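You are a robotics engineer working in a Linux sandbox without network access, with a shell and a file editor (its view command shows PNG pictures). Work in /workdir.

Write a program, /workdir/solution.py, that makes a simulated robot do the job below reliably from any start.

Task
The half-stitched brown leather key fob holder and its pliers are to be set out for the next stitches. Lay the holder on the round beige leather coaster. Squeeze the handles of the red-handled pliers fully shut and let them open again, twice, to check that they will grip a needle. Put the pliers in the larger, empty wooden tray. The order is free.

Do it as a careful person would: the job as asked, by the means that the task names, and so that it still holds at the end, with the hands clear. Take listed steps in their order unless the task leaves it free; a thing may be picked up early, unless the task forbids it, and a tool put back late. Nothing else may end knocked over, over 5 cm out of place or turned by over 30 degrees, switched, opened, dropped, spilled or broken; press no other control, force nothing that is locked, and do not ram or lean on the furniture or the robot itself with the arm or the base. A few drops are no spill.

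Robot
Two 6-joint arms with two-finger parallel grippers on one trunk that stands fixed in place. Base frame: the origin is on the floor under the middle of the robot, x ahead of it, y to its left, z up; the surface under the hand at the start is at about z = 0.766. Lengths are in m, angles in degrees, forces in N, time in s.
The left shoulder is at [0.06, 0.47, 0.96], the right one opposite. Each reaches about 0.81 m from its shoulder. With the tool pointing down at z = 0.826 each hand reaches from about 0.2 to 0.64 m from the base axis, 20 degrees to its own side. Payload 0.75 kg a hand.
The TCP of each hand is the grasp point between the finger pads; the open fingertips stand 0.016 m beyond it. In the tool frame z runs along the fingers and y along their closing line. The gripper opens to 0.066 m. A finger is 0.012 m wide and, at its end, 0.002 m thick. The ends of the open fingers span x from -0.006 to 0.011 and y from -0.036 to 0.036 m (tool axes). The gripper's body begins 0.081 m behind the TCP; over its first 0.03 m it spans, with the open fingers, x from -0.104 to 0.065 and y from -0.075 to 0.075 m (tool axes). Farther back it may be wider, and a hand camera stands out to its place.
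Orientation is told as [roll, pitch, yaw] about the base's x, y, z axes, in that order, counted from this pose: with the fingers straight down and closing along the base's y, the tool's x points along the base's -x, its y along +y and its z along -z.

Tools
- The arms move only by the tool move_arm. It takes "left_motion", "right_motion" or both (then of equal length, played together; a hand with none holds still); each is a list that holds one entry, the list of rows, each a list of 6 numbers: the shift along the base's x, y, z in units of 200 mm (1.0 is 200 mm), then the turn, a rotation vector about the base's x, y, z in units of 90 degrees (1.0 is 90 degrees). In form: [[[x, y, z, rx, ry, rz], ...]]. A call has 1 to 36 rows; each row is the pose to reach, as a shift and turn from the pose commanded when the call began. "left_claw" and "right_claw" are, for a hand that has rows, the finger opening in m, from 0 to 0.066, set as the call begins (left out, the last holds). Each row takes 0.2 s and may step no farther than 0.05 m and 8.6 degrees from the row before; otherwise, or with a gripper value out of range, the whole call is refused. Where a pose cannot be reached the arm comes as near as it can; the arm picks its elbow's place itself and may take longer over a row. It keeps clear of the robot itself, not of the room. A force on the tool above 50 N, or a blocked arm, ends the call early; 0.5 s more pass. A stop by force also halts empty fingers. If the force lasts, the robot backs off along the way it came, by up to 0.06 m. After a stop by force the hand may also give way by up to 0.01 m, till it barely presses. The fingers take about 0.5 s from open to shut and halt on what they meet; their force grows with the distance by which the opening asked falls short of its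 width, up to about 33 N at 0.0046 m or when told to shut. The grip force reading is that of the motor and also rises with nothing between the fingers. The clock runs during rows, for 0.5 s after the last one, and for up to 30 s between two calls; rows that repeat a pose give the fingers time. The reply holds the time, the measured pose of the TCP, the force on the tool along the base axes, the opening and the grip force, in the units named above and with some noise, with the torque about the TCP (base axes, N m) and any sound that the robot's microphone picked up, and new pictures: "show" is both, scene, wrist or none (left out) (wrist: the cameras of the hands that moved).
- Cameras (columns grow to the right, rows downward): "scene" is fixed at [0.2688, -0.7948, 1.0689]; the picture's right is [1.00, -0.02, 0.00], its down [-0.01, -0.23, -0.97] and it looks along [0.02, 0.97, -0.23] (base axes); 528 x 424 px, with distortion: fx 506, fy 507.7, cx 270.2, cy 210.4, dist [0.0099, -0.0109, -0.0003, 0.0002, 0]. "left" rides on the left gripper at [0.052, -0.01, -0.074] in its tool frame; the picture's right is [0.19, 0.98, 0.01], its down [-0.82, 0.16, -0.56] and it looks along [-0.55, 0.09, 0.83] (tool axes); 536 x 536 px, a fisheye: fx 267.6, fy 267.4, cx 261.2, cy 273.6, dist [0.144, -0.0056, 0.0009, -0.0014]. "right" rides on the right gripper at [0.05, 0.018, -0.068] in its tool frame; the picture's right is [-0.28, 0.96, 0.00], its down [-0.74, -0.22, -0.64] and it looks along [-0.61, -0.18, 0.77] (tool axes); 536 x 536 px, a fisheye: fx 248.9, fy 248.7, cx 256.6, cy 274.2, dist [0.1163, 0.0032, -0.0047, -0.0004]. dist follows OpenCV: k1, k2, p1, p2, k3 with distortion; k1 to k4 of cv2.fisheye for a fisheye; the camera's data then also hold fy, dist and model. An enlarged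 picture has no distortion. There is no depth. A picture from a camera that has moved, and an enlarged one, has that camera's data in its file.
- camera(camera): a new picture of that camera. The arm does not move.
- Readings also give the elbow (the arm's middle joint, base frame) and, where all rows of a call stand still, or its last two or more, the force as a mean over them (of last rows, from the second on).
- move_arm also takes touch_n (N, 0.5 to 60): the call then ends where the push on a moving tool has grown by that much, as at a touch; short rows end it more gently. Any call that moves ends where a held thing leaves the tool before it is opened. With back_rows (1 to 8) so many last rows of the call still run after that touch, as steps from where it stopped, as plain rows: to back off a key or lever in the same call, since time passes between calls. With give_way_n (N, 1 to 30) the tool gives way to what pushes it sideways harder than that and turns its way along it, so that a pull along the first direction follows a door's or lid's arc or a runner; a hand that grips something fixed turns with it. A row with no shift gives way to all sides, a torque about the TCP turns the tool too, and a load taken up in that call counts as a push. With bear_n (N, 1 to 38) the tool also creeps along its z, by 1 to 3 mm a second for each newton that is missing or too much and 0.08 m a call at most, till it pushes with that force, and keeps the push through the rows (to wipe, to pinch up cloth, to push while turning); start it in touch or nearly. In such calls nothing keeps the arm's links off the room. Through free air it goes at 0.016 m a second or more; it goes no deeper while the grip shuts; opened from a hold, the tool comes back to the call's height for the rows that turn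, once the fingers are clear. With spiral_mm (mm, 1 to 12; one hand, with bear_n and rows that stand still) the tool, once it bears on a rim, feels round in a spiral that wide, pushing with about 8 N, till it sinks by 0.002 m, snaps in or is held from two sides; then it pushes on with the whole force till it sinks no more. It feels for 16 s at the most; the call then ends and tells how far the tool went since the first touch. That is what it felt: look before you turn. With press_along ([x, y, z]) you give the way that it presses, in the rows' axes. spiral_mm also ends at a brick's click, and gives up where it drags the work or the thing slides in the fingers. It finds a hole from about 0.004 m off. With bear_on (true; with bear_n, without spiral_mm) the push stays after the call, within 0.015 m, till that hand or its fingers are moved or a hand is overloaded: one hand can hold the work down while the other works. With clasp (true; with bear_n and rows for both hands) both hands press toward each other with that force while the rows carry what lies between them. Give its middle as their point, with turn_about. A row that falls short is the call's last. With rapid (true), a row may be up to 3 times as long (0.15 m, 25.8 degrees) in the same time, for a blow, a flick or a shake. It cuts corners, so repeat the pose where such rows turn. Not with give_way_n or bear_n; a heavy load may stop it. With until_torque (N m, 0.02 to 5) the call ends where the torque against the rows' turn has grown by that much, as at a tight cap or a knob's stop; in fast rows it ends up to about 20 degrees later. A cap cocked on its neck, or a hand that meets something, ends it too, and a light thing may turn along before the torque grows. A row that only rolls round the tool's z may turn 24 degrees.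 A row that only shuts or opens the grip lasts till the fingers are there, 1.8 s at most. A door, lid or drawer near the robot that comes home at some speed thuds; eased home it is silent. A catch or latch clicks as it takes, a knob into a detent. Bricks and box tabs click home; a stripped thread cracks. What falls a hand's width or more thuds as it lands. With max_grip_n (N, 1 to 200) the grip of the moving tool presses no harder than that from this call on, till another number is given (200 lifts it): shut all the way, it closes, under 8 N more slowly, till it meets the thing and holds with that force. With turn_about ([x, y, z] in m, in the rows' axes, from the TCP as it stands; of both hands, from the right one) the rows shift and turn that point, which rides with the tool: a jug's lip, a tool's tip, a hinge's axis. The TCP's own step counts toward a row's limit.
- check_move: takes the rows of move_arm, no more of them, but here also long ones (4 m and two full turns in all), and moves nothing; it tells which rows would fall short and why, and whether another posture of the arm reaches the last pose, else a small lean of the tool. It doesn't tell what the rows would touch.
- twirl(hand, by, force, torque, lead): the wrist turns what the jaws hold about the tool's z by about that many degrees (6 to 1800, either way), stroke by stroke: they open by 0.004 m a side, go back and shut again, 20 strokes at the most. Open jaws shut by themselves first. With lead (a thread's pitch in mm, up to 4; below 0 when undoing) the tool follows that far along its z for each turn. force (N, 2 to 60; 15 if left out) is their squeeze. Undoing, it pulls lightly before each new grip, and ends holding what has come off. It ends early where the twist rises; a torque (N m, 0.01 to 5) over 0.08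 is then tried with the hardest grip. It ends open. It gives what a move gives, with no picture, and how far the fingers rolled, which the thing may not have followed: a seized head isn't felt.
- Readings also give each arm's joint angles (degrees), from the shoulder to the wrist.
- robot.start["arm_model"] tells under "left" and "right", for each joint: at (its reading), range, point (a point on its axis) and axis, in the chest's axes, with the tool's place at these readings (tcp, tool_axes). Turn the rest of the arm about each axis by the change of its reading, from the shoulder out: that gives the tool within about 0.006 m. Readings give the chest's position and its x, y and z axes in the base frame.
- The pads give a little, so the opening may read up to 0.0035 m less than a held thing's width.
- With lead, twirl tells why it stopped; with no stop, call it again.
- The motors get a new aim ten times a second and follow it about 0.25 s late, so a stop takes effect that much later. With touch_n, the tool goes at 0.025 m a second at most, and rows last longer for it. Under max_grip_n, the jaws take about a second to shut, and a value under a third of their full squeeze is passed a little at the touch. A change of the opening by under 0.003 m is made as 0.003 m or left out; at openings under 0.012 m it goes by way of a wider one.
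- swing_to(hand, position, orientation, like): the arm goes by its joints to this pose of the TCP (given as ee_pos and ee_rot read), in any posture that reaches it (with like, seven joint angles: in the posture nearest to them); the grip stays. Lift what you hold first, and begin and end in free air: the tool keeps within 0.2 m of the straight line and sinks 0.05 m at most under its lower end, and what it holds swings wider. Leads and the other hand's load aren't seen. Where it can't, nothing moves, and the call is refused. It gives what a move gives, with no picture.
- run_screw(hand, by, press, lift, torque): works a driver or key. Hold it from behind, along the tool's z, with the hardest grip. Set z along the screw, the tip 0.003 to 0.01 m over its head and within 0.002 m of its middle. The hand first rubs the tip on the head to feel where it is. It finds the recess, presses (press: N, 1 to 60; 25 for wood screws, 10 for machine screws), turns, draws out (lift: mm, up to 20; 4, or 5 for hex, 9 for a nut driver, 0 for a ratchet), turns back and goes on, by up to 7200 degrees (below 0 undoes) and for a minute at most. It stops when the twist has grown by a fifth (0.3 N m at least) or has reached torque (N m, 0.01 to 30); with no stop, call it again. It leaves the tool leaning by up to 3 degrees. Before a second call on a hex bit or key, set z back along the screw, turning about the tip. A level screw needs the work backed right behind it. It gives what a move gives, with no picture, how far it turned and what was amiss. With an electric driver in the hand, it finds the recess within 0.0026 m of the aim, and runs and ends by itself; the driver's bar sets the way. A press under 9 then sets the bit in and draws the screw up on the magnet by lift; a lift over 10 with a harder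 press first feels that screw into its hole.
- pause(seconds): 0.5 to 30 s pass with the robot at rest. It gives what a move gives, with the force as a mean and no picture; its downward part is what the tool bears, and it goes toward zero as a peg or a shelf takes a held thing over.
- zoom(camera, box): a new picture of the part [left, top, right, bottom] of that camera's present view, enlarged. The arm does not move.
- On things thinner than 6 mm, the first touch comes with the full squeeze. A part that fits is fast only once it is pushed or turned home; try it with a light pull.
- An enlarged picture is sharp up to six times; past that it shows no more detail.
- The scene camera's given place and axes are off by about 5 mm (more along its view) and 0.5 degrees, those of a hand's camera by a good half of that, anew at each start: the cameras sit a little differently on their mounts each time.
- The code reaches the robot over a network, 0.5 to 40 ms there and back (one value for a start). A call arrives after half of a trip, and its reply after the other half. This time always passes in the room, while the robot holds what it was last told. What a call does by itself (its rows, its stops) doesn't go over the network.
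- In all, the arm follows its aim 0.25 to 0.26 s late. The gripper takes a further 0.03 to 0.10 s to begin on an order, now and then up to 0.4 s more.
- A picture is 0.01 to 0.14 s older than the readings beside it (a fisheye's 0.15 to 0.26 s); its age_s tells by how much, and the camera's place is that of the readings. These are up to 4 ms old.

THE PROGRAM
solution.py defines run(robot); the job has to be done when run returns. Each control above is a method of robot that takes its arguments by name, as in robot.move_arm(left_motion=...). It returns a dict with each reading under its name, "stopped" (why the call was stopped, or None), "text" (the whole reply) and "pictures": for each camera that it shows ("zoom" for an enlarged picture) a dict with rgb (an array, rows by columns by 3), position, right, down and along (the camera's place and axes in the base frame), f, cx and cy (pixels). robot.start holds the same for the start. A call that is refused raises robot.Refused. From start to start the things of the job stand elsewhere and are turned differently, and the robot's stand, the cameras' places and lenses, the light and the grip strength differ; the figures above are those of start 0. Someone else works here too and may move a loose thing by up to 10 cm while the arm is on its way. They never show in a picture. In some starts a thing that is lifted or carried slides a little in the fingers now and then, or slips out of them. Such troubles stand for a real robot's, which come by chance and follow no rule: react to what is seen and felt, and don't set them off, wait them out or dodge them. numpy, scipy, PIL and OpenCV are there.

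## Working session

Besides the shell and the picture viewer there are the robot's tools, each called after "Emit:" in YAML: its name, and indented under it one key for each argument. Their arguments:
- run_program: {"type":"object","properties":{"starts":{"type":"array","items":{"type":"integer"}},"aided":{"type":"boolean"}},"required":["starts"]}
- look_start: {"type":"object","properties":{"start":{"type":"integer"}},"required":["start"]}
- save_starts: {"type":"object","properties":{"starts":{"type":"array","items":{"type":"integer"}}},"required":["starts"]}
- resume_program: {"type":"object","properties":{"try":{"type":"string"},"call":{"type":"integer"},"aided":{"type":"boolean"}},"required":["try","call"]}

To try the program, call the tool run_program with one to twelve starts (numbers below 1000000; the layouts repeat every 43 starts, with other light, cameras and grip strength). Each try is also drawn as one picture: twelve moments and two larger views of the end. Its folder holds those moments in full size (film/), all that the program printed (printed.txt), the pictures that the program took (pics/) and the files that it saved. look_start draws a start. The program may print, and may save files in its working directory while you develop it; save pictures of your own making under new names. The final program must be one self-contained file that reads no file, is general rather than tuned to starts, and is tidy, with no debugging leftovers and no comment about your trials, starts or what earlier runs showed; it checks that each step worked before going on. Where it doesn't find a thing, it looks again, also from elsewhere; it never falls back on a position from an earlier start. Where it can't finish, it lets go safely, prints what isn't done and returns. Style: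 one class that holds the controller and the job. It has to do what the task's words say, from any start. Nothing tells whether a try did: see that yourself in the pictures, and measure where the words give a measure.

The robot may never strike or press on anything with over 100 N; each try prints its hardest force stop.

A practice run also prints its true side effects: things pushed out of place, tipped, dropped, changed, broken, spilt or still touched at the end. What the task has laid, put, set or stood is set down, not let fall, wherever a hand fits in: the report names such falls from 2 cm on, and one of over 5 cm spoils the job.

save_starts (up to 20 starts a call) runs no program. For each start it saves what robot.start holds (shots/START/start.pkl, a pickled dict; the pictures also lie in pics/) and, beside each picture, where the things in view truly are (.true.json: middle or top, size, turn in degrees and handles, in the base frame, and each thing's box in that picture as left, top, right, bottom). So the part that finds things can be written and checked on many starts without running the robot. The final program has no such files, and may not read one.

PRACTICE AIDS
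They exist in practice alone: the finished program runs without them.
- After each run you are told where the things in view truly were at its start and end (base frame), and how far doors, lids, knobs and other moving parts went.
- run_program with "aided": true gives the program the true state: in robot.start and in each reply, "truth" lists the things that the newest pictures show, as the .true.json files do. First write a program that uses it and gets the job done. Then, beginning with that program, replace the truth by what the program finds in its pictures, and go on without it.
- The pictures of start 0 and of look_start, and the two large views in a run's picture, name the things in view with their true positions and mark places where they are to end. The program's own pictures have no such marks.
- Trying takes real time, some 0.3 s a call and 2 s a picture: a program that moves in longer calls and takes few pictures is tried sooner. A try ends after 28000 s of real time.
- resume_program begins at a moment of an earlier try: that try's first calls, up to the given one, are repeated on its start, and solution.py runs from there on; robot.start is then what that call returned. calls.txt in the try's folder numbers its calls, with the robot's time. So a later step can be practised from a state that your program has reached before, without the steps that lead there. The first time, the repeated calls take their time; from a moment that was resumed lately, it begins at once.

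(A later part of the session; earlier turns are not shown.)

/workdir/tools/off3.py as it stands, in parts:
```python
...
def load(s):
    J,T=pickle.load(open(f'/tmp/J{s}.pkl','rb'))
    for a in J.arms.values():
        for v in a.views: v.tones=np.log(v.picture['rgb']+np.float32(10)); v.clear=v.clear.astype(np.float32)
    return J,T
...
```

```bash
cd /workdir && cat src/d_move.py src/z_debug.py
```

```text
    # -------------------------------------------------------------------------------------- moving

    def command(self, hand, rows, **options):
        """Plays rows of shifts and rotation vectors, counted from the present command."""
        scaled = rows / np.repeat([0.2, 90 * DEG], 3)
        reply = self.robot.move_arm(**{hand + "_motion": [scaled.tolist()]}, **options)
        self.state.update(reply)
        if reply["stopped"]:
            raise RuntimeError(f"the {hand} hand was stopped: {reply['stopped']}")
        return reply

    def lead(self, hand):
        """How far the command of each joint is ahead of the joint, judged by the motors' torque."""
        tcp, axes = self.reading(hand)
        posture = self.posture(hand, tcp, axes)
        levers = posture.shift - np.cross(posture.spin.T, self.arms[hand].hand * axes[:, 2]).T
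        force, torque = (np.array(self.state[hand + key]) for key in ("_contact_force", "_wrist_torque"))
        return -np.r_[force @ levers[:, :3], torque @ posture.spin[:, 3:]] * SOFTNESS

    def coordinates(self, hand, tip, axes):
        """A pose as six numbers that can be blended without winding the wrist past its stop."""
        lean, yaw = lean_and_yaw(axes)
        waist = self.posture(hand, tip, axes).waist
        return np.r_[tip, turned(lean[:2], -yaw), waist + wrap(yaw - waist)]

    def rows_along(self, hand, path):
        """Rows that lead the soft joints along a path of coordinates, ahead by what their friction takes."""
        arm = self.arms[hand]
        frames = rotation(path[:, 5:] * UP) @ rotation(at_height(path[:, 3:5], 0.0)) @ DOWNWARD
        tcps, frames = self.to_reading(hand, path[:, :3], frames)
        spans = tcps - arm.hand * frames[..., 2] - arm.shoulder
        room = np.sqrt(MAX_STRETCH ** 2 - spans[:, 2] ** 2)
        tcps -= unit(spans * [1, 1, 0]) * np.maximum(length(spans[:, :2]) - room, 0)[:, None]
        tcps[0], frames[0] = self.reading(hand)
        posture = self.posture(hand, tcps, frames)
        limits = (FRICTION + FRICTION_PER_REACH * posture.radius[:, None, None]) * SOFTNESS
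        leads = [self.lead(hand)]
        excess = leads[0] - np.clip(leads[0], *limits[0])
        limits += [np.minimum(excess, 0), np.maximum(excess, 0)]
        for step, limit in zip(np.diff(posture.angles, axis=0), limits[1:]):
            leads.append(np.clip(leads[-1] + 10 * step, *limit))
        tcps = tcps + apply(posture.shift, leads)
        frames = rotation(apply(posture.spin, leads)) @ frames
        steps = np.diff(np.c_[tcps, rotation_vector(frames @ frames[0].T)], axis=0)
        parts = 1 + np.maximum(length(steps[:, :3]) / 0.048, length(steps[:, 3:]) / (8.3 * DEG)).astype(int)
        return np.cumsum(np.repeat(steps / parts[:, None], parts, axis=0), axis=0)[:36]

    def move(self, hand, tip, axes, pace=BRISK, bow=(0.0, 0.0)):
        """Moves to a pose, starting and ending softly."""
        start, goal = self.coordinates(hand, *self.pose(hand)), self.coordinates(hand, tip, axes)
        steps = np.diff(curve(start, goal, bow, np.linspace(0, 1, 21)), axis=0)
        count = 1.57 * max(length(steps[:, :3]).sum(), length(steps[:, 3:]).sum() / 3.2) / pace
        legs = 1 + int(count / 28)
        share = (1 - np.cos(np.linspace(0, np.pi, 3 + int(count / legs)))) / 2
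        for leg in range(legs):
            self.command(hand, self.rows_along(hand, curve(start, goal, bow, (leg + np.r_[share, 1]) / legs)))

    def settle(self, hand, tip, axes, tolerance):
        """Moves to a pose and corrects what is left of the error across the bench."""
        for _ in range(4):
            self.move(hand, tip, axes, CALM)
            if length((self.pose(hand)[0] - tip) * [1, 1, 0.3]) < tolerance:
                break

    def move_to_height(self, hand, z, pace=BRISK):
        tip, axes = self.pose(hand)
        self.move(hand, at_height(tip[:2], z), axes, pace)

    def travel(self, hand, tip, axes, pace=BRISK):
        """Goes up, across and down, so that the way across lies as high as the higher end."""
        rise = tip[2] - self.pose(hand)[0][2]
        if rise > 0.02:
            self.move_to_height(hand, tip[2], pace)
        elif rise < -0.03:
            self.move(hand, tip - rise * UP, axes, pace)
        self.move(hand, tip, axes, pace)

    def high(self):
        """A height at which the tips are clear of all that stands on the bench."""
        benches = [arm.bench for arm in self.arms.values() if arm.bench is not None]
        return benches[0] + HIGH if benches else min(self.robot.start[hand + "_ee_pos"][2] for hand in SIDE) + 0.02

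    def park(self, hand):
        place = np.array([PARK[0], SIDE[hand] * PARK[1], self.high()])
        if length(self.pose(hand)[0] - place) > 0.03:
            self.travel(hand, place, DOWNWARD)

    def relax(self, hand, share):
        """Takes the command a share of the way back to where the hand is, so that it no longer presses."""
        posture, lead = self.posture(hand, *self.reading(hand)), share * self.lead(hand)
        self.command(hand, -np.outer([0.5, 1], np.r_[posture.shift @ lead, posture.spin @ lead]))

    def grip(self, hand, opening, force=200):
        """Opens or shuts the fingers, and tells the opening at which they came to rest."""
        self.command(hand, np.zeros((5, 6)), max_grip_n=force, **{hand + "_claw": opening})
        return self.state[hand + "_opening"]


# ==== development harness ====
import pickle, time, traceback
np.set_printoptions(suppress=True, precision=1, linewidth=220)
def mm(v): return np.round(np.asarray(v) * 1000, 1)
def th(t): return f"xy {mm(t.xy)} yaw {wrap(t.yaw)/DEG:.1f} size {t.size:.3f} lift {mm(t.lift)}" + (f" score {t.score:.2f}/{t.support/max(t.seen,0.01):.2f} seen {t.seen:.2f}" if hasattr(t, "score") else "")
class Debug(Job):
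    def say(self, *a):
        print(f"[{self.n} t{self.state['time']:.0f}]", *a, file=self.log, flush=True)
    def __init__(self, robot):
        self.log = open("log.txt", "w"); self.n = 0; self.spots = []; self.joints = []; self.last = []; self.path = None
        super().__init__(robot)
    def tell(self, r, tag):
        T = {t["name"]: t for t in r.get("truth") or []}
        o = [f"{k[:6]} {mm(T[k]['centre'])} y{T[k].get('yaw')} t{T[k].get('tilt')}" for k in ("needle-nose pliers", "leather key fob holder") if k in T]
        if T: self.say("  TRUE", tag, *o, "joint", T.get("pliers handle", {}).get("now"))
    def rows_along(self, hand, path):
        self.path = path; return super().rows_along(hand, path)
    def command(self, hand, rows, **o):
        self.n += 1; path, self.path = self.path, None
        before = (self.reading(hand), self.lead(hand))
        try: r = super().command(hand, rows, **o)
        except RuntimeError as e:
            self.say("STOP", e, len(rows), "F", self.state[hand + "_contact_force"], "open", mm(self.state[hand + "_opening"]), "tip", mm(self.pose(hand)[0])); raise
        if path is not None:
            frames = rotation(path[:, 5:] * UP) @ rotation(at_height(path[:, 3:5], 0.0)) @ DOWNWARD
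            self.joints.append(dict(n=self.n, hand=hand, rows=rows, want=self.to_reading(hand, path[:, :3], frames), before=before, after=(self.reading(hand), self.lead(hand)),
                                    load=self.arms[hand].load and self.arms[hand].load.name, z=path[-1, 2] - (self.arms[hand].bench or 0)))
        if self.arms[hand].load: self.tell(r, "held")
        return r
    def move(self, hand, tip, axes, *a, **k):
        super().move(hand, tip, axes, *a, **k)
        p, r = self.pose(hand); b = self.arms[hand].bench or 0
        self.say("  move", hand, mm(tip - b * UP), "err", mm(p - tip), rotation_vector(r @ axes.T) / DEG, "F", self.state[hand + "_contact_force"], "open", mm(self.state[hand + "_opening"]), "str", mm(self.posture(hand, *self.reading(hand)).stretch))
    def grip(self, hand, opening, *a, **k):
        if opening and self.state[hand + "_grip_force"] > 3 and PEEK and 0: self.tell(self.robot.camera(camera=hand), "before opening"); self.n += 1
        r = super().grip(hand, opening, *a, **k)
        self.say("grip", hand, mm(opening), "->", mm(r), self.state[hand + "_grip_force"], "tip", mm(self.pose(hand)[0] - (self.arms[hand].bench or 0) * UP))
        if opening == 0 and PEEK: self.tell(self.robot.camera(camera=hand), "shut"); self.n += 1
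        return r
    def calibrate(self, hand):
        super().calibrate(hand); a = self.arms[hand]
        self.say("  cal", hand, len(a.matches), a.errors / DEG, mm(a.bench), "mount", mm(a.mount))
    def fit(self, *a, **k):
        t = super().fit(*a, **k); self.last.append(t); return t
    def keep(self, name, views, ok, L, tag):
        self.say(tag if ok else "MISS", name, views[0].hand, len(views), th(L[0]), [round(float(t.score), 2) for t in L[1:]])
        arm = self.arms[views[0].hand]
        self.spots.append(dict(n=self.n, name=name, ok=ok, thing=L[0], hand=views[0].hand, views=[[id(w) for w in arm.views].index(id(v)) for v in views], errors=arm.errors, bench=arm.bench))
    def spot(self, name, view):
        self.last = []; r = super().spot(name, view)
        if len(self.last) == 1: self.keep(name, [view], r, self.last, "same")
        self.last = []
        return r
    def fits(self, name, views, *a, **k):
        if len(self.last) == 1: self.say("  not confirmed", name, th(self.last[0]))
        self.last = []; r = super().fits(name, views, *a, **k)
        self.keep(name, views, bool(r), sorted(self.last, key=lambda t: -t.score), "see"); self.last = []
        return r
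    def choose(self, *a, **k):
        p = super().choose(*a, **k)
        self.say("plan", p.grip.name, p.hand, np.r_[mm([p.grasp.x, p.grasp.y]), np.r_[p.grasp.yaw, p.grasp.skew, p.grasp.pitch, p.grasp.roll] / DEG].round(), round(p.cost, 2), p.targets.__name__, th(p.place)); return p
    def route(self, hand, place):
        r = super().route(hand, place); self.say("route", mm(r[0]), r[1]); return r
    def check_tray(self, hand):
        self.last = []
        try: super().check_tray(hand)
        finally: self.keep("tray", [self.arms[hand].views[-1]], True, self.last, "check"); self.last = []
    def let_go(self):
        self.say("TROUBLE", str(__import__("sys").exc_info()[1])[:90]); super().let_go()
    def touch_down(self, hand, *a, **k):
        r = super().touch_down(hand, *a, **k); self.say("touch", mm(r)); return r
    def dump(self):
        for a in self.arms.values():
            a.matches = a.matches.astype(np.float32)
            for v in a.views: v.tones = v.marks = v.rays = None; v.clear = v.clear > 0.5
        pickle.dump((self.arms, self.spots), open("job.pkl", "wb")); np.save("room.npy", np.float16(self.room)); pickle.dump(self.joints, open("joints.pkl", "wb"))
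def run(robot):
    global PEEK, print
    import builtins
    print = lambda *a, **k: builtins.print(*([a[0], "slip"] if len(a) > 1 and "left the tool" in str(a[1]) and not k else a), **k)
    PEEK = "truth" in robot.start
    job = Debug(robot); t = time.process_time()
    try: job.run()
    except Exception: print(traceback.format_exc()[-700:])
    print("calls", job.n, "cpu", round(time.process_time() - t)); job.dump()
```

```bash
cd /workdir && cat src/e_job.py
```

```text
    # ------------------------------------------------------------------------------------ planning

    def floor(self, hand, xy):
        """How high over the bench fingertips come to stand around plane points."""
        tray, coaster = (self.arms[hand].things[name] for name in ("tray", "coaster"))
        return (TRAY_FLOOR * tray.size * (depth_inside(tray, xy) > 0)
                + COASTER_TOP * coaster.size * (length(xy - coaster.xy) < COASTER_RADIUS + 0.01))

    def grasp_pose(self, hand, thing, grasp, above=0.0):
        """The hand's poses for grasps on a thing, or that far above them."""
        yaw = thing.yaw + grasp.yaw + grasp.skew
        xy = thing.xy + thing.size * turned(np.stack([grasp.x, grasp.y], axis=-1), thing.yaw)
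        lowest_corner = TIP_HALF_WIDTH * np.abs(np.sin(grasp.pitch)) + grasp.opening / 2 * np.abs(np.sin(grasp.roll))
        z = self.floor(hand, xy) + grasp.height + lowest_corner + above
        # The finger nearer to the robot rides a little higher, lest it catch on the bench's edge.
        roll = grasp.roll + 1.2 * DEG * np.sin(yaw)
        return at_height(xy, self.arms[hand].bench + z), tool_axes(yaw, grasp.pitch, roll)

    def clearance(self, hand, tip, axes, opening):
        """The room that the gripper has to spare at poses: to the tray's walls, the bench and the robot's plate."""
        arm, tray = self.arms[hand], self.arms[hand].things["tray"]
        rim = arm.bench + TRAY_RIM * tray.size + 0.012
        fingers, body = gripper_corners(tip, axes, opening)
        depth, above_rim = depth_inside(tray, fingers[..., :12, :2]), fingers[..., :12, 2] > rim
        walls = np.maximum(np.min(depth + above_rim, axis=-1), np.min(above_rim - depth - TRAY_WALL, axis=-1))
        beneath = np.where(depth_inside(tray, body[..., :2]) > -0.035, rim, arm.bench + 0.018)
        rooms = [walls - 0.004, np.min(body[..., 2] - beneath, axis=-1)]
        tcp, read_axes = self.to_reading(hand, tip, axes)
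        for corners in [fingers, body] + gripper_corners(tcp + read_axes @ TIP, read_axes, opening):
            rooms.append(np.maximum(corners[..., 0] - PLATE_FRONT, corners[..., 2] - PLATE_TOP).min(axis=-1))
        return np.min(rooms, axis=0)

    def hazard(self, points, margin):
        """From 1 where one of the plane points meets a loose thing, toward 0 where all keep off by many margins."""
        return np.exp(-look_up(self.room, points, 0.0).min(axis=-1) / margin)

    def brink(self, hand, points):
        """Above 1 where the middle of plane points is much nearer to the bench's edge than tray and coaster are."""
        safe = min(self.arms[hand].things[base].xy[0] for base in BASES.values())
        return np.maximum(safe - points[..., 0].mean(axis=-1), 0) / 0.05

    def strain(self, hand, thing, grasp, above=0.0):
        """How awkward grasps are; infinite if out of reach or without room for the gripper."""
        arm = self.arms[hand]
        tip, axes = self.grasp_pose(hand, thing, grasp)
        posture = self.posture(hand, *self.to_reading(hand, tip, axes))
        raised = self.posture(hand, *self.to_reading(hand, tip + 0.025 * UP, axes))
        stretch = np.maximum(posture.stretch, raised.stretch)
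        twist = np.abs(wrap(lean_and_yaw(axes)[1] - posture.waist))
        clearance = self.clearance(hand, tip + above * UP, axes, grasp.opening)
        possible = ((stretch < MAX_STRETCH) & (posture.lean < arm.max_lean - 1.5 * DEG) & (posture.radius > 0.13)
                    & (np.abs(posture.bend - 67 * DEG) < 52 * DEG) & (twist < 145 * DEG) & (clearance > 0))
        cost = (np.exp((stretch - MAX_STRETCH) / 0.008) + np.exp((posture.lean - arm.max_lean) / (3 * DEG))
                + (twist / (150 * DEG)) ** 4 + np.exp(-clearance / 0.004)
                + 4 * self.hazard(gripper_corners(tip, axes, grasp.opening)[0][..., :4, :2], 0.008))
        return np.where(possible, cost, np.inf)

    def plan(self, grip, targets, hand):
        """The cheapest of a hand's grasps and the target that suits it; the cost is infinite if there is none."""
        grasps = grip.grasps.copy()
        grasps.cost += self.strain(hand, self.arms[hand].things[grip.name], grasps)
        grasps = grasps[np.argsort(grasps.cost)[:120]]
        places, cost = (targets if np.isfinite(grasps.cost[0]) else self.in_place)(hand, grip.name)
        cost = cost + grasps.cost[:, None] + self.strain(hand, places, squared_up(grasps)[:, None])
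        i, k = np.unravel_index(cost.argmin(), cost.shape)
        return SimpleNamespace(cost=cost[i, k], hand=hand, grip=grip, grasp=grasps[i], targets=targets,
                               place=placed(places, places.xy[k], places.yaw[k]))

    def choose(self, ways, hand=None):
        """The plan for the first way that works, by this hand if it can."""
        for grip, targets in ways:
            for hands in ([hand], [other(hand)]) if hand else (SIDE,):
                plan = min((self.plan(grip, targets, each) for each in hands), key=lambda plan: plan.cost)
                if np.isfinite(plan.cost):
                    return plan
        raise LookupError(f"no hand reaches the {ways[0][0].name}")

    def ways(self, name):
        """How to grip a thing and where to bring it: straight to its base, or else by way of the bench."""
        if name == "pliers":
            return [(ONE_HANDLE, self.in_tray), (ONE_HANDLE, self.on_the_way)]
        return [(BOTH_EDGES, self.on_coaster), (BOTH_EDGES, self.on_the_way), (EDGE_AND_DOME, self.on_the_way)]

    def in_place(self, hand, name):
        """Like the other targets, gives places for a thing and their costs: here just the one it has."""
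        thing = self.arms[hand].things[name]
        return placed(thing, thing.xy[None], np.r_[thing.yaw]), np.zeros(1)

    def in_tray(self, hand, name):
        """Places well inside the tray, best where a hand has room to squeeze the handles."""
        thing, tray = (self.arms[hand].things[key] for key in (name, "tray"))
        x, y, yaw = combinations(np.arange(-2, 3) * 0.012, (-0.015, 0, 0.015), np.arange(0, 360, 10) * DEG).T
        xy = tray.xy + turned(np.c_[x, y] + 0.03 * thing.size * heading(yaw), tray.yaw)
        room = depth_inside(tray, outline(name, placed(thing, xy, tray.yaw + yaw))).min(axis=-1)
        roomy = room > 0.01
        places = placed(thing, xy[roomy], tray.yaw + yaw[roomy])
        squeeze = np.min([self.strain(each, places, BOTH_HANDLES.plain[:, None]) for each in SIDE], axis=(0, 1))
        return places, (0.02 / room[roomy]) ** 2 + np.minimum(3 * squeeze, 20)

    def on_coaster(self, hand, name):
        thing, coaster = (self.arms[hand].things[key] for key in (name, "coaster"))
        turn = np.arange(-170, 181, 10) * DEG
        return placed(thing, np.tile(coaster.xy, (len(turn), 1)), thing.yaw + turn), (turn / np.pi) ** 2

    def on_the_way(self, hand, name):
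        """Places on the bare bench from which one of the hands can bring a thing to its base."""
        thing, tray = (self.arms[hand].things[key] for key in (name, "tray"))
        x, y, turn = combinations(*[np.arange(-11, 12) * 0.02] * 2, np.arange(-160, 181, 20) * DEG).T
        xy, yaw = thing.xy + np.c_[x, y], thing.yaw + turn
        points = ground(name, placed(thing, xy, yaw))
        cost = (10 * self.hazard(points, 0.012) + 5 * self.brink(hand, points) ** 2 + (turn / np.pi) ** 2
                + 6 * length(points.mean(axis=1) - ground(name, thing).mean(axis=0)))
        barred = depth_inside(tray, points) > -0.025
        for key in {"coaster", "holder", "pliers"} - {name}:
            barred |= length(points - outline(key, self.arms[hand].things[key]).mean(axis=0)) < 0.065
        cost[barred.any(axis=1)] = np.inf
        best = np.argsort(cost)[:500]
        places, onward = placed(thing, xy[best], yaw[best]), []
        grip, goal = self.ways(name)[0]
        grasps = grip.plain[:, None]
        for taker in SIDE:
            goals, goal_cost = goal(taker, name)
            delivery = np.min(goal_cost + self.strain(taker, goals, grasps), axis=1, keepdims=True)
            astray = placed(thing, places.xy + 0.02 * unit(places.xy - self.arms[taker].shoulder[:2]), places.yaw)
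            pickup = 3 * self.strain(taker, places, grasps) + np.minimum(self.strain(taker, astray, grasps), 5)
            onward.append(grasps.cost + pickup + delivery)
        return places, cost[best] + np.min(onward, axis=(0, 1))

    def load_at(self, hand, tip, yaw):
        """Where the thing that a hand holds is, with the tip at such places and the tool turned by yaw."""
        arm = self.arms[hand]
        grasp, origin = arm.load.grasp, arm.load.origin
        xy = tip[..., :2] - origin.size * turned([grasp.x, grasp.y], yaw - grasp.yaw)
        return placed(origin, xy, yaw - grasp.yaw, tip[..., 2] - arm.bench)

    def route(self, hand, place):
        """The bow of a way over bare bench, where a slip does no harm, and whether it crosses the tray's wall."""
        load, tray = self.arms[hand].load, self.arms[hand].things["tray"]
        start = self.coordinates(hand, *self.pose(hand))
        goal = self.coordinates(hand, *self.grasp_pose(hand, place, load.grasp))
        bows = combinations(np.arange(-10, 11) * 0.015, np.arange(-4, 5) * 0.015)
        paths = curve(start, goal, bows, np.linspace(0, 1, 31))
        passed = self.load_at(hand, paths[..., :3], paths[..., 5])
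        points = ground(load.name, passed)
        depth = depth_inside(tray, points)
        over_wall = (depth.max(axis=-1) > -0.015) & (depth.min(axis=-1) < 0)
        strain = np.minimum(self.strain(hand, passed, load.grasp, CARRY), 10) / 10
        risk = 0.1 + 4 * self.hazard(points, 0.012) + self.brink(hand, points) ** 2 + np.maximum(over_wall, strain ** 2)
        best = np.argmin(dot(risk[:, 1:], length(np.diff(paths[..., :2], axis=1))))
        return bows[best], over_wall[best].any()

    # ------------------------------------------------------------------------------------ handling

    def approach(self, name, ways, hand):
        """Brings open fingers to just above a thing, looking at each height; starts over if it has moved."""
        level, in_doubt = 0, True
        for _ in range(16):
            if level < 2:
                plan = self.choose(ways, hand)
            hand, thing = plan.hand, self.arms[plan.hand].things[name]
            tip, axes = self.grasp_pose(hand, thing, plan.grasp, (HOVER, 0.06, 0.035, 0.0)[level])
            offset = self.coordinates(hand, tip, axes) - self.coordinates(hand, *self.pose(hand))
            if length(offset[:2]) + 0.04 * length(offset[3:]) > (np.inf, 0.07, 0.03, 0.012)[level]:
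                level = 0
                continue
            if level == 3:
                return plan
            if level == 0:
                self.park(other(hand))
                self.travel(hand, tip, axes)
            else:
                self.move(hand, tip, axes, CALM)
            level += 1
            if not self.spot(name, self.look(hand)) and in_doubt:
                self.inspect(hand, name)
                level, in_doubt = 0, displacement(name, thing, self.arms[hand].things[name]) > 0.005
        raise RuntimeError(f"the hand does not come to rest over the {name}")

    def touch_down(self, hand, thing, grasp):
        """Goes down a little beyond a grasp's pose, eases off, and tells how far above that pose it was halted."""
        tip, axes = self.grasp_pose(hand, thing, grasp)
        self.settle(hand, tip + 0.013 * UP, axes, 0.002)
        for share in (0.9, 0.4):
            self.move(hand, tip - PRESS * UP, axes, GENTLE)
            halt = self.pose(hand)[0][2]
            self.relax(hand, share)
            if self.pose(hand)[0][2] < halt + 0.0015:
                break
        return halt - tip[2]

    def straddle(self, name, ways, hand):
        """Sets the fingertips down on both sides of the part to be gripped."""
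        plan = self.approach(name, ways, hand)
        if plan.grasp.opening < OPEN:
            self.grip(plan.hand, plan.grasp.opening)
        height = self.touch_down(plan.hand, self.arms[plan.hand].things[name], plan.grasp)
        if height > 0.005:
            raise RuntimeError(f"the fingers were halted {height * 1000:.0f} mm too high at the {name}")
        return plan

    def clasp(self, plan):
        """Shuts the fingers, and checks by their opening that they have the right part between them."""
        grip, size = plan.grip, self.arms[plan.hand].things[plan.grip.name].size
        width = self.grip(plan.hand, 0.0, grip.force)
        if not grip.widths[0] < width / size < grip.widths[1]:
            self.grip(plan.hand, plan.grasp.opening)
            raise RuntimeError(f"the fingers shut to {width * 1000:.0f} mm at the {grip.name}")

    def rise(self, hand):
        """Draws the fingers up and clear of what they held, and opens them fully."""
        bench = self.arms[hand].bench
        if bench is not None and self.pose(hand)[0][2] < bench + 0.04:
            self.move_to_height(hand, bench + 0.05, 0.012)
        if bench is not None and self.pose(hand)[0][2] < bench + HOVER - 0.02:
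            self.move_to_height(hand, bench + HOVER)
        if self.state[hand + "_opening"] < OPEN - 0.004:
            self.grip(hand, OPEN)

    def carried(self, hand):
        """Where the thing that a hand holds is now."""
        tip, axes = self.pose(hand)
        return self.load_at(hand, tip, lean_and_yaw(axes)[1])

    def carry_to(self, hand, place):
        """Carries the load to above a place, no higher than it must."""
        arm = self.arms[hand]
        bow, over_wall = self.route(hand, place)
        tip, axes = self.grasp_pose(hand, place, arm.load.grasp, CARRY)
        tip[2] += over_wall * TRAY_RIM * arm.things["tray"].size - self.floor(hand, tip[:2])
        for _ in range(2):
            if self.pose(hand)[0][2] < tip[2] - 0.005:
                self.move_to_height(hand, tip[2], 0.012)
        self.move(hand, tip, axes, STEADY, bow)
        if self.state[hand + "_opening"] < EMPTY:
            raise RuntimeError(f"the {arm.load.name} slipped out")

    def check_tray(self, hand):
        """Makes sure, by the little that shows around the load, that the tray has not been moved."""
        view = self.look(hand)
        self.hide(view, self.arms[hand].load.name, self.carried(hand))
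        tray, shift = self.refit("tray", view)
        if tray.seen > 0.12 and (tray.support < 0.45 * tray.seen or shift > 0.015):
            raise RuntimeError("the tray is no longer where it was")

    def shed_threads(self, hand, grasp):
        """Looks whether the holder follows the open fingers on a thread; if so, presses it down to lever that off."""
        holder, press = self.arms[hand].things["holder"], grasp.copy()
        press.x, press.y, press.height, press.pitch = 0.004, -0.012, HOLDER_TOP * holder.size, grasp.pitch / 2
        self.move_to_height(hand, self.arms[hand].bench + 0.04, 0.012)
        for _ in range(3):
            self.move(hand, *self.grasp_pose(hand, holder, press, 0.022), CALM)
            if self.spot("holder", self.look(hand)):
                break
            for opening, above in ((OPEN, 0.012), (0.014, -0.014)):
                self.grip(hand, opening)
                self.move(hand, *self.grasp_pose(hand, holder, press, above), GENTLE)
            self.grip(hand, OPEN)

    def release(self, hand):
        """Opens the fingers and draws them up, noting for both hands that the load lies below them."""
        load, thing = self.arms[hand].load, self.carried(hand)
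        has_threads = load.name == "holder" and self.state[hand + "_opening"] > EMPTY
        del self.arms[other(hand)].things[load.name]
        self.note(hand, load.name, placed(thing, thing.xy, thing.yaw, self.floor(hand, self.pose(hand)[0][:2])))
        self.arms[hand].load = None
        self.grip(hand, load.grasp.opening)
        if has_threads:
            self.shed_threads(hand, load.grasp)
        self.rise(hand)

    def transfer(self, name):
        """Takes a thing and sets it down on its base, or on the way there."""
        hand = self.choose(self.ways(name)).hand
        self.inspect(hand, BASES[name])
        plan = self.straddle(name, self.ways(name), hand)
        hand, arm = plan.hand, self.arms[plan.hand]
        self.set_down_by.pop(name, None)
        self.clasp(plan)
        arm.load = SimpleNamespace(name=name, grasp=squared_up(plan.grasp), origin=arm.things[name])
        self.carry_to(hand, plan.place)
        if plan.targets == self.in_tray:
            self.check_tray(hand)
        if self.touch_down(hand, plan.place, arm.load.grasp) > 0.012:
            raise RuntimeError(f"the {name} met something on the way down")
        self.release(hand)
        if plan.targets != self.on_the_way:
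            self.set_down_by[name] = hand

    def let_go(self):
        """After a trouble: puts back what is still held, and lifts both hands clear."""
        for hand, arm in self.arms.items():
            with suppress(RuntimeError, self.robot.Refused):
                if arm.load and self.grip(hand, 0.0) > EMPTY:
                    self.carry_to(hand, arm.load.origin)
                    self.touch_down(hand, arm.load.origin, arm.load.grasp)
            with suppress(RuntimeError, self.robot.Refused):
                if arm.load:
                    self.release(hand)
                self.rise(hand)

    # ------------------------------------------------------------------------------------- the job

    def find_things(self):
        self.survey(list(SHAPES))
        return True

    def deliver(self, name):
        """Tells whether a thing lies on its base, set down there by hand; if not, brings it a step nearer."""
        hand = self.set_down_by.get(name)
        if hand:
            self.inspect(hand, name, BASES[name])
            thing, base = (self.arms[hand].things[key] for key in (name, BASES[name]))
            if name == "pliers" and depth_inside(base, outline(name, thing)).min() > -0.003:
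                return True
            if name == "holder" and length(thing.xy - base.xy) < 0.014:
                return True
        self.transfer(name)
        return False

    def test_pliers(self):
        """Squeezes the handles shut and lets them open, till that has been done twice."""
        if self.squeezes == 2:
            return True
        if not any(np.isfinite(self.plan(BOTH_HANDLES, self.in_place, hand).cost) for hand in SIDE):
            self.transfer("pliers")
            return False
        plan = self.straddle("pliers", [(BOTH_HANDLES, self.in_place)], None)
        while self.squeezes < 2:
            self.clasp(plan)
            self.squeezes += 1
            self.grip(plan.hand, OPEN)
            if not self.spot("pliers", self.look(plan.hand)):
                raise RuntimeError("the handles are not seen open between the fingers")
        self.rise(plan.hand)
        return True

    def withdraw(self):
        for hand in SIDE:
            self.park(hand)
        return True

    def attempt(self, step):
        """Repeats a step till it tells that it is done, or till a thing is lost or out of reach."""
        for _ in range(12):
            try:
                if step():
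                    return True
            except (RuntimeError, LookupError, self.robot.Refused) as trouble:
                print("Trouble:", trouble)
                self.let_go()
                if isinstance(trouble, LookupError):
                    break
        return False

    def run(self):
        steps = {"put the pliers in the tray": lambda: self.deliver("pliers"),
                 "squeeze the pliers shut twice": self.test_pliers,
                 "lay the holder on the coaster": lambda: self.deliver("holder")}
        undone = list(steps)
        if self.attempt(self.find_things):
            for _ in range(2):  # the second round sees whether it all still holds
                undone = [task for task, step in steps.items() if not self.attempt(step)]
        self.attempt(self.withdraw)
        for task in undone:
            print("Not done:", task)


def run(robot):
    Job(robot).run()
```

```bash
cd /workdir && cat > tools/stands.py <<'EOF'
import pickle, json, glob, numpy as np, sys
np.set_printoptions(suppress=True, precision=2, linewidth=250)
for s in range(43):
    try: st = pickle.load(open(f"shots/{s}/start.pkl","rb"))
    except FileNotFoundError: continue
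    T = {}
    for f in glob.glob(f"shots/{s}/pics/*.true.json"):
        d = json.load(open(f))
        for t in (d if isinstance(d, list) else d.get("things", d)):
            T[t["name"]] = t
    p = st["pictures"]["scene"]
    def c(k):
        for n,t in T.items():
            if k in n: return np.array(t.get("centre") or t.get("top"))[:2]
    print(s, "cam", np.array(p["position"]), np.array(p["along"]), "L", np.array(st["left_ee_pos"]), round(st["left_ee_rot"][2]), "R", np.array(st["right_ee_pos"]), round(st["right_ee_rot"][2]), "| H", c("fob holder"), "C", c("coaster"), "P", c("needle-nose"), "T", c("tool tray") if c("tool tray") is not None else c("tray"))
if len(sys.argv)>1: print(list(T))
EOF
python3 tools/stands.py 1
```

```text
0 cam [ 0.27 -0.79  1.07] [ 0.02  0.97 -0.23] L [0.37 0.19 0.97] 0 R [ 0.34 -0.11  1.  ] 0 | H [0.6  0.08] C [0.43 0.24] P [0.29 0.06] T [ 0.36 -0.15]
1 cam [ 1.12 -0.37  1.17] [-0.8   0.54 -0.25] L [0.33 0.26 1.07] 0 R [ 0.35 -0.04  1.03] 0 | H [0.72 0.22] C [0.5  0.41] P [0.37 0.2 ] T [ 0.49 -0.1 ]
2 cam [ 0.76 -0.75  1.22] [-0.47  0.78 -0.42] L [0.36 0.21 1.03] 0 R [ 0.34 -0.11  1.03] 0 | H [0.64 0.1 ] C [0.36 0.25] P [0.35 0.12] T [ 0.4  -0.28]
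3 cam [0.54 0.63 1.18] [-0.27 -0.86 -0.43] L [0.34 0.11 1.  ] 0 R [ 0.38 -0.18  1.  ] 0 | H [0.57 0.03] C [0.41 0.15] P [ 0.41 -0.02] T [ 0.36 -0.26]
4 cam [ 0.88 -0.67  1.14] [-0.67  0.65 -0.36] L [0.35 0.05 1.02] 0 R [ 0.4  -0.23  0.98] 0 | H [ 0.59 -0.06] C [0.41 0.13] P [ 0.32 -0.  ] T [ 0.35 -0.35]
5 cam [0.59 0.86 1.23] [-0.19 -0.91 -0.36] L [0.29 0.21 1.11] 0 R [ 0.35 -0.05  1.02] 0 | H [0.67 0.19] C [0.45 0.36] P [0.36 0.11] T [ 0.43 -0.15]
6 cam [ 0.63 -0.73  1.31] [-0.38  0.81 -0.45] L [0.33 0.12 1.02] 0 R [ 0.32 -0.15  1.02] 0 | H [0.59 0.01] C [0.41 0.21] P [0.34 0.01] T [ 0.31 -0.23]
7 cam [ 0.9  -0.47  1.06] [-0.78  0.58 -0.25] L [0.39 0.16 0.98] 0 R [ 0.33 -0.13  1.04] 0 | H [0.51 0.02] C [0.29 0.13] P [ 0.21 -0.02] T [ 0.35 -0.17]
8 cam [0.94 0.55 1.3 ] [-0.69 -0.61 -0.4 ] L [0.32 0.14 1.02] 0 R [ 0.33 -0.12  1.02] 0 | H [0.63 0.09] C [0.39 0.26] P [ 0.39 -0.05] T [ 0.41 -0.22]
9 cam [ 0.86 -0.69  1.04] [-0.65  0.73 -0.21] L [0.33 0.12 1.  ] 0 R [ 0.35 -0.23  1.03] 0 | H [ 0.55 -0.04] C [0.26 0.07] P [0.39 0.07] T [ 0.36 -0.26]
10 cam [ 0.67 -0.97  1.18] [-0.3   0.92 -0.25] L [0.28 0.06 1.06] 0 R [ 0.31 -0.28  1.17] 0 | H [ 0.65 -0.11] C [0.41 0.06] P [ 0.36 -0.12] T [ 0.42 -0.38]
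11 cam [ 0.41 -0.95  1.05] [-0.16  0.97 -0.17] L [0.35 0.06 1.  ] 0 R [ 0.45 -0.29  0.98] 0 | H [ 0.53 -0.12] C [0.3  0.08] P [ 0.37 -0.01] T [ 0.26 -0.3 ]
12 cam [-0.41 -0.45  1.37] [ 0.78  0.46 -0.42] L [0.37 0.65 1.05] 0 R [ 0.35 -0.22  1.05] 0 | H [ 0.58 -0.06] C [0.42 0.07] P [ 0.28 -0.11] T [ 0.35 -0.29]
13 cam [ 0.75 -0.88  1.12] [-0.46  0.81 -0.35] L [0.34 0.09 1.02] 0 R [ 0.39 -0.27  1.02] 0 | H [ 0.58 -0.02] C [0.36 0.11] P [ 0.4  -0.08] T [ 0.34 -0.39]
14 cam [ 0.46 -0.78  1.23] [-0.15  0.88 -0.46] L [0.32 0.14 1.01] 0 R [ 0.33 -0.12  0.99] 0 | H [0.59 0.07] C [0.42 0.14] P [0.3  0.04] T [ 0.4  -0.24]
15 cam [0.22 0.8  1.25] [ 0.13 -0.92 -0.38] L [0.39 0.28 1.06] 0 R [ 0.35 -0.03  1.03] 0 | H [0.62 0.08] C [0.31 0.27] P [0.38 0.16] T [ 0.33 -0.25]
16 cam [ 0.59 -0.66  1.12] [-0.38  0.85 -0.37] L [0.38 0.18 0.95] 0 R [ 0.4  -0.13  0.94] 0 | H [0.54 0.07] C [0.33 0.22] P [0.31 0.  ] T [ 0.35 -0.15]
17 cam [0.71 0.6  1.19] [-0.52 -0.77 -0.36] L [0.28 0.06 1.05] 0 R [ 0.38 -0.25  1.01] 0 | H [ 0.55 -0.06] C [0.3  0.12] P [ 0.31 -0.07] T [ 0.35 -0.41]
18 cam [0.41 0.67 1.22] [-0.15 -0.9  -0.4 ] L [0.28 0.08 1.09] 0 R [ 0.36 -0.21  1.01] 0 | H [ 0.57 -0.06] C [0.34 0.13] P [ 0.34 -0.05] T [ 0.3  -0.25]
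19 cam [ 1.03 -0.41  1.24] [-0.78  0.46 -0.43] L [0.43 0.23 0.97] 0 R [ 0.28 -0.07  1.06] 0 | H [0.61 0.07] C [0.35 0.22] P [0.41 0.1 ] T [ 0.41 -0.19]
20 cam [ 0.86 -0.5   1.09] [-0.66  0.7  -0.29] L [0.38 0.25 1.05] 0 R [ 0.29 -0.02  1.06] 0 | H [0.6  0.15] C [0.42 0.36] P [0.34 0.04] T [ 0.39 -0.11]
21 cam [ 0.87 -0.73  1.04] [-0.63  0.74 -0.23] L [0.39 0.15 0.96] 0 R [ 0.37 -0.19  1.02] 0 | H [0.54 0.05] C [0.26 0.2 ] P [ 0.35 -0.05] T [ 0.35 -0.31]
22 cam [0.93 0.65 1.24] [-0.64 -0.7  -0.32] L [0.3  0.18 1.1 ] 0 R [ 0.29 -0.05  1.06] 0 | H [0.66 0.12] C [0.33 0.27] P [0.38 0.09] T [ 0.42 -0.3 ]
23 cam [ 0.68 -0.88  1.07] [-0.42  0.86 -0.3 ] L [0.4  0.11 0.95] 0 R [ 0.47 -0.29  0.96] 0 | H [ 0.55 -0.03] C [0.38 0.1 ] P [ 0.42 -0.07] T [ 0.37 -0.37]
24 cam [0.13 0.67 1.04] [ 0.24 -0.95 -0.21] L [0.34 0.11 1.01] 0 R [ 0.35 -0.22  1.06] 0 | H [ 0.59 -0.03] C [0.39 0.14] P [0.31 0.01] T [ 0.33 -0.22]
25 cam [1.   1.06 1.27] [-0.76 -0.44 -0.47] L [0.07 0.83 0.96] 0 R [0.29 0.02 0.94] 0 | H [0.2  0.99] C [0.06 0.75] P [0.22 0.73] T [0.44 0.72]
26 cam [0.65 1.08 1.34] [-0.3  -0.9  -0.32] L [0.31 0.17 1.09] 0 R [ 0.34 -0.09  1.04] 0 | H [0.59 0.12] C [0.27 0.26] P [0.3  0.13] T [ 0.34 -0.27]
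27 cam [-0.19  0.47  1.23] [ 0.59 -0.66 -0.46] L [0.34 0.11 1.03] 0 R [ 0.32 -0.16  1.04] 0 | H [0.57 0.05] C [0.31 0.16] P [0.35 0.03] T [ 0.35 -0.18]
28 cam [ 0.16 -1.25  1.26] [ 0.2   0.84 -0.51] L [ 0.29 -0.04  0.93] 0 R [ 0.28 -0.44  1.01] 0 | H [ 0.54 -0.49] C [ 0.36 -0.33] P [ 0.27 -0.43] T [ 0.27 -0.8 ]
29 cam [0.42 0.67 1.09] [-0.21 -0.94 -0.27] L [0.29 0.   1.04] 0 R [ 0.36 -0.28  0.98] 0 | H [ 0.54 -0.1 ] C [0.32 0.09] P [ 0.3  -0.12] T [ 0.3  -0.43]
['leather key fob holder', 'leather coaster blank', 'pliers handle', 'needle-nose pliers', 'finished work tray', 'thread burner button', 'thread burner', 'waxed thread', 'thread spool', 'spare harness needle', 'pencil', 'snap setting anvil', 'ballpoint pen', 'clamp screw', 'opened needle packet']
```

```bash
cd /workdir && python3 - <<'EOF'
import cv2, numpy as np
rows=[]
for s in (25,28):
    ims=[cv2.imread(f"shots/{s}/pics/000_{c}.png") for c in ("scene","left","right")]
    ims=[cv2.resize(i,(int(i.shape[1]*500/i.shape[0]),500)) for i in ims]
    rows.append(np.hstack(ims))
w=min(r.shape[1] for r in rows)
cv2.imwrite("view/a.png",np.vstack([r[:,:w] for r in rows]))
EOF
```

```text
(no output)
```

View /workdir/view/a.png

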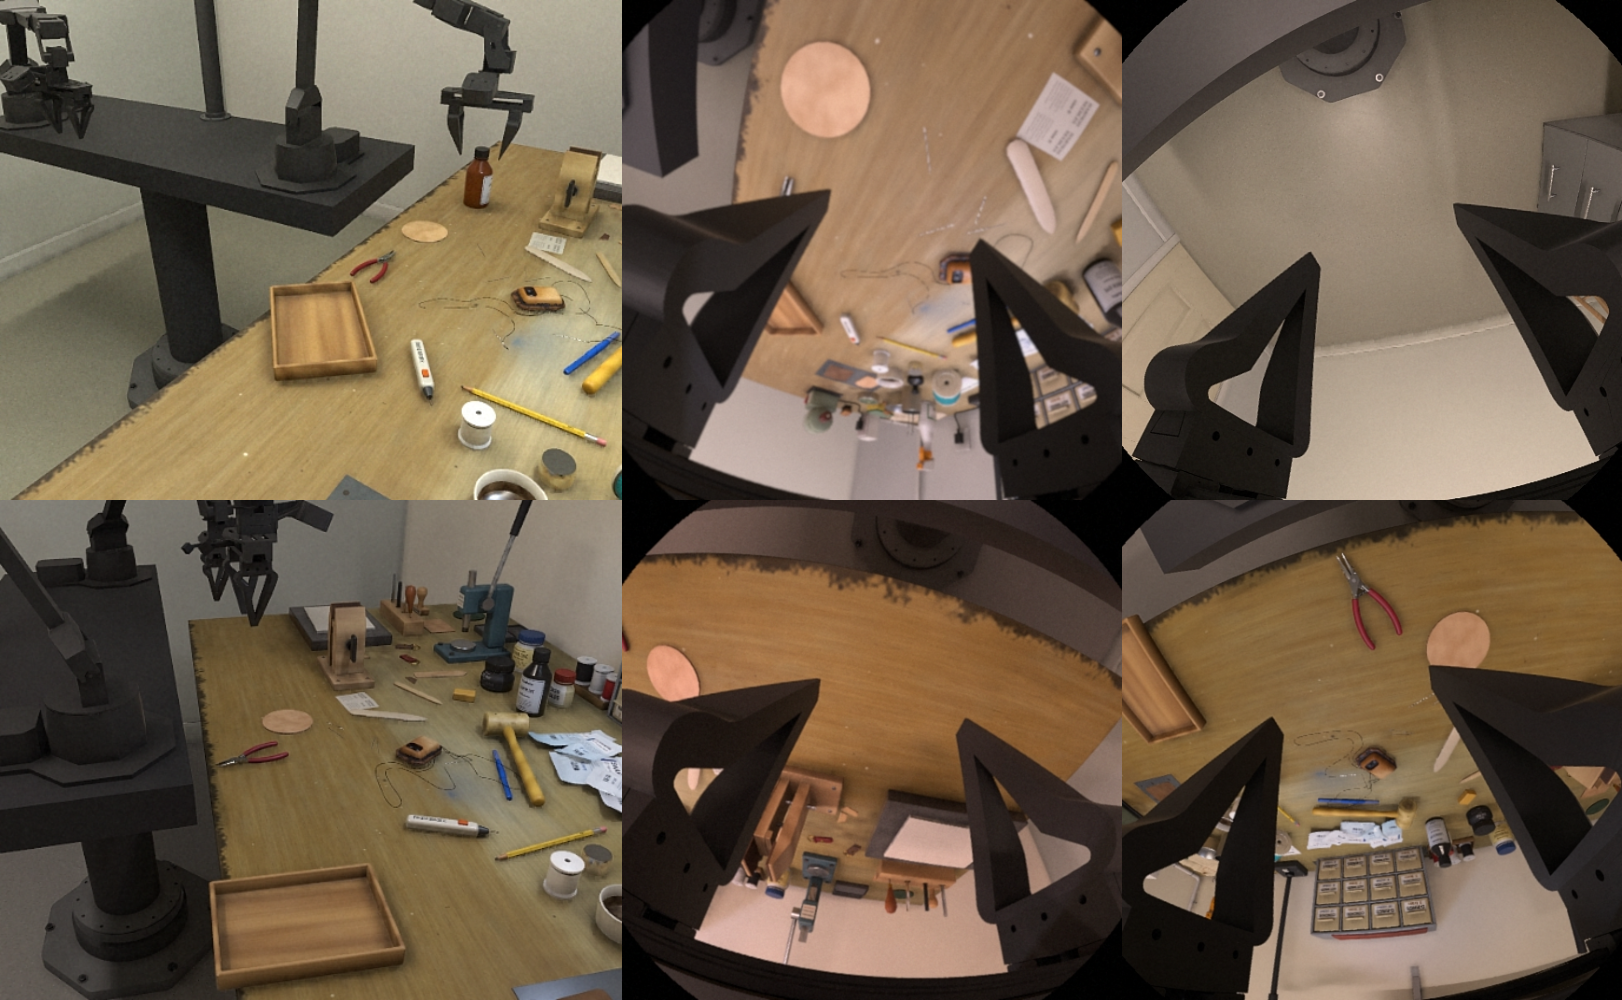

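```bash
cd /workdir && cat > tools/stands2.py <<'EOF'
import pickle, json, glob, numpy as np, sys
np.set_printoptions(suppress=True, precision=2, linewidth=250)
def truth(s):
    T = {}
    for f in glob.glob(f"shots/{s}/pics/*.true.json"):
        d = json.load(open(f))
        for t in (d if isinstance(d, list) else d.get("things", d)): T[t["name"]] = t
    return T
if __name__ == "__main__":
  tall = {}
  for s in range(30):
    st = pickle.load(open(f"shots/{s}/start.pkl","rb")); T = truth(s)
    p = st["pictures"]["scene"]; P, A = np.array(p["position"]), np.array(p["along"])
    X = np.array([T[k]["centre"] for k in ("leather key fob holder","leather coaster blank","needle-nose pliers","finished work tray")])
    c = (X.max(0)+X.min(0))/2; bench = X[1,2]-0.002
    t = (c-P)[:2]@A[:2]/(A[:2]@A[:2]); q = P+t*A
    at = P + A*(0.87-P[2])/A[2]
    print(s, "bench %.3f"%bench, "c", c[:2], "dist %.2f"%t, "miss", (q-c)[:2], "z %.2f"%q[2], "aim@.87 err", (at-c)[:2], "hyaw", T["leather key fob holder"]["yaw"], "tyaw", T["finished work tray"]["yaw"])
    for n,t in T.items():
        if "size" in t and "centre" in t:
            top = t["centre"][2]+t["size"][2]/2-bench
            if top>0.11: tall.setdefault(n,[]).append((s,top,*(np.array(t["centre"][:2])-X[0,:2]))) if s!=25 else 0
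  for n,v in tall.items():
    v=np.array(v)
    if len(v): print(n, len(v), "top",v[:,1].max().round(2), "dx",v[:,2].min().round(2),v[:,2].max().round(2),"dy",v[:,3].min().round(2),v[:,3].max().round(2))
  print(st["text"][:200]); print({h:st["arm_model"][h]["range"] for h in ("left","right")}); print(list(st))
EOF
python3 tools/stands2.py
```

```text
0 bench 0.765 c [0.44 0.04] dist 0.87 miss [-0.16  0.  ] z 0.87 aim@.87 err [-0.16 -0.01] hyaw -148.0 tyaw 56.0
1 bench 0.855 c [0.55 0.16] dist 0.80 miss [-0.06 -0.1 ] z 0.97 aim@.87 err [-0.39  0.12] hyaw -146.0 tyaw -66.0
2 bench 0.783 c [ 0.49 -0.02] dist 0.85 miss [-0.13 -0.08] z 0.86 aim@.87 err [-0.12 -0.1 ] hyaw -141.0 tyaw -40.0
3 bench 0.754 c [ 0.47 -0.05] dist 0.74 miss [-0.13  0.04] z 0.86 aim@.87 err [-0.12  0.07] hyaw -142.0 tyaw 81.0
4 bench 0.745 c [ 0.45 -0.11] dist 0.75 miss [-0.07 -0.07] z 0.86 aim@.87 err [-0.05 -0.08] hyaw -151.0 tyaw 176.0
5 bench 0.849 c [0.52 0.11] dist 0.80 miss [-0.09  0.02] z 0.95 aim@.87 err [-0.13 -0.17] hyaw -140.0 tyaw 136.0
6 bench 0.842 c [ 0.45 -0.01] dist 0.82 miss [-0.13 -0.06] z 0.94 aim@.87 err [-0.19  0.07] hyaw -148.0 tyaw 173.0
7 bench 0.745 c [ 0.36 -0.02] dist 0.72 miss [-0.02 -0.03] z 0.87 aim@.87 err [-0.04 -0.02] hyaw -141.0 tyaw -81.0
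8 bench 0.844 c [0.51 0.02] dist 0.74 miss [-0.08  0.09] z 1.00 aim@.87 err [-0.3  -0.11] hyaw -144.0 tyaw -175.0
9 bench 0.749 c [ 0.41 -0.1 ] dist 0.77 miss [-0.05 -0.04] z 0.88 aim@.87 err [-0.08 -0.01] hyaw -150.0 tyaw -89.0
10 bench 0.866 c [ 0.5  -0.16] dist 0.85 miss [-0.08 -0.03] z 0.97 aim@.87 err [-0.2   0.33] hyaw -146.0 tyaw -87.0
11 bench 0.755 c [ 0.39 -0.11] dist 0.84 miss [-0.12 -0.02] z 0.90 aim@.87 err [-0.15  0.18] hyaw -153.0 tyaw -85.0
12 bench 0.845 c [ 0.43 -0.11] dist 0.98 miss [-0.07  0.12] z 0.96 aim@.87 err [0.11 0.22] hyaw -148.0 tyaw -91.0
13 bench 0.740 c [ 0.46 -0.14] dist 0.84 miss [-0.11 -0.06] z 0.83 aim@.87 err [-0.06 -0.15] hyaw -144.0 tyaw -150.0
14 bench 0.756 c [ 0.45 -0.05] dist 0.82 miss [-0.11 -0.02] z 0.85 aim@.87 err [-0.1  -0.05] hyaw -140.0 tyaw 2.0
15 bench 0.856 c [0.47 0.01] dist 0.88 miss [-0.13 -0.02] z 0.91 aim@.87 err [-0.12 -0.13] hyaw -145.0 tyaw 131.0
16 bench 0.747 c [0.42 0.03] dist 0.75 miss [-0.12 -0.05] z 0.85 aim@.87 err [-0.1  -0.11] hyaw -142.0 tyaw 175.0
17 bench 0.759 c [ 0.43 -0.14] dist 0.83 miss [-0.16  0.11] z 0.88 aim@.87 err [-0.18  0.08] hyaw -146.0 tyaw -161.0
18 bench 0.789 c [ 0.43 -0.06] dist 0.79 miss [-0.14  0.02] z 0.91 aim@.87 err [-0.15 -0.06] hyaw -148.0 tyaw 99.0
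19 bench 0.772 c [0.48 0.01] dist 0.76 miss [-0.04 -0.07] z 0.92 aim@.87 err [-0.13 -0.02] hyaw -142.0 tyaw 95.0
20 bench 0.757 c [0.47 0.13] dist 0.76 miss [-0.11 -0.1 ] z 0.87 aim@.87 err [-0.1  -0.11] hyaw -142.0 tyaw 109.0
21 bench 0.741 c [ 0.4  -0.05] dist 0.85 miss [-0.07 -0.06] z 0.85 aim@.87 err [-0.01 -0.12] hyaw -141.0 tyaw 22.0
22 bench 0.844 c [ 0.49 -0.01] dist 0.83 miss [-0.09  0.08] z 0.98 aim@.87 err [-0.31 -0.15] hyaw -140.0 tyaw 129.0
23 bench 0.728 c [ 0.46 -0.14] dist 0.80 miss [-0.12 -0.06] z 0.83 aim@.87 err [-0.06 -0.17] hyaw -146.0 tyaw -3.0
24 bench 0.773 c [ 0.45 -0.04] dist 0.78 miss [-0.13 -0.03] z 0.88 aim@.87 err [-0.12 -0.08] hyaw -150.0 tyaw 52.0
25 bench 0.764 c [0.25 0.86] dist 0.85 miss [ 0.1  -0.17] z 0.87 aim@.87 err [ 0.1  -0.17] hyaw -63.0 tyaw 36.0
26 bench 0.861 c [ 0.43 -0.01] dist 1.16 miss [-0.13  0.04] z 0.98 aim@.87 err [-0.24 -0.26] hyaw -147.0 tyaw 87.0
27 bench 0.753 c [ 0.44 -0.01] dist 0.88 miss [-0.11 -0.1 ] z 0.83 aim@.87 err [-0.16 -0.04] hyaw -142.0 tyaw 133.0
28 bench 0.758 c [ 0.41 -0.56] dist 0.84 miss [-0.08  0.02] z 0.83 aim@.87 err [-0.1  -0.04] hyaw -150.0 tyaw 176.0
29 bench 0.755 c [ 0.42 -0.17] dist 0.86 miss [-0.17  0.04] z 0.86 aim@.87 err [-0.16  0.09] hyaw -151.0 tyaw -43.0
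edge gum bottle 3 top 0.16 dx -0.18 -0.0 dy -0.58 -0.4
lid 9 top 0.15 dx -0.26 0.16 dy -0.57 0.43
saddle tan dye bottle 3 top 0.14 dx -0.26 -0.09 dy -0.57 0.43
black dye bottle 1 top 0.13 dx 0.02 0.02 dy -0.44 -0.44
time: 0.0
left_ee_pos: [0.2902, 0.0017, 1.0412]
left_ee_rot: [0.7, 0.4, -0.1]
left_contact_force: [-0.4, 1.3, -1.4]
left_wrist_torque: [-0.07, -0.05, 0.01]
left_opening: 0.0659
left_grip_force: 0.0
le
{'left': [[-175.0, 175.0], [-104.0, 70.0], [0.0, 0.0], [2.0, 178.0], [-175.0, 175.0], [-105.0, 126.0], [-175.0, 175.0]], 'right': [[-175.0, 175.0], [-104.0, 70.0], [0.0, 0.0], [2.0, 178.0], [-175.0, 175.0], [-105.0, 126.0], [-175.0, 175.0]]}
['stopped', 'text', 'time', 'left_ee_pos', 'left_ee_rot', 'left_contact_force', 'left_wrist_torque', 'left_opening', 'left_grip_force', 'left_joint angles', 'left_elbow', 'right_ee_pos', 'right_ee_rot', 'right_contact_force', 'right_wrist_torque', 'right_opening', 'right_grip_force', 'right_joint angles', 'right_elbow', 'chest position', 'chest axes', 'pictures', 'arm_model']
```

```bash
cd /workdir && python3 - <<'EOF'
import cv2, numpy as np
ims=[cv2.imread(f"shots/{s}/pics/000_scene.png") for s in (12,27,24,15,26,18)]
cv2.imwrite("view/a.png",np.vstack([np.hstack(ims[:3]),np.hstack(ims[3:])]))
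EOF
```

```text
(no output)
```

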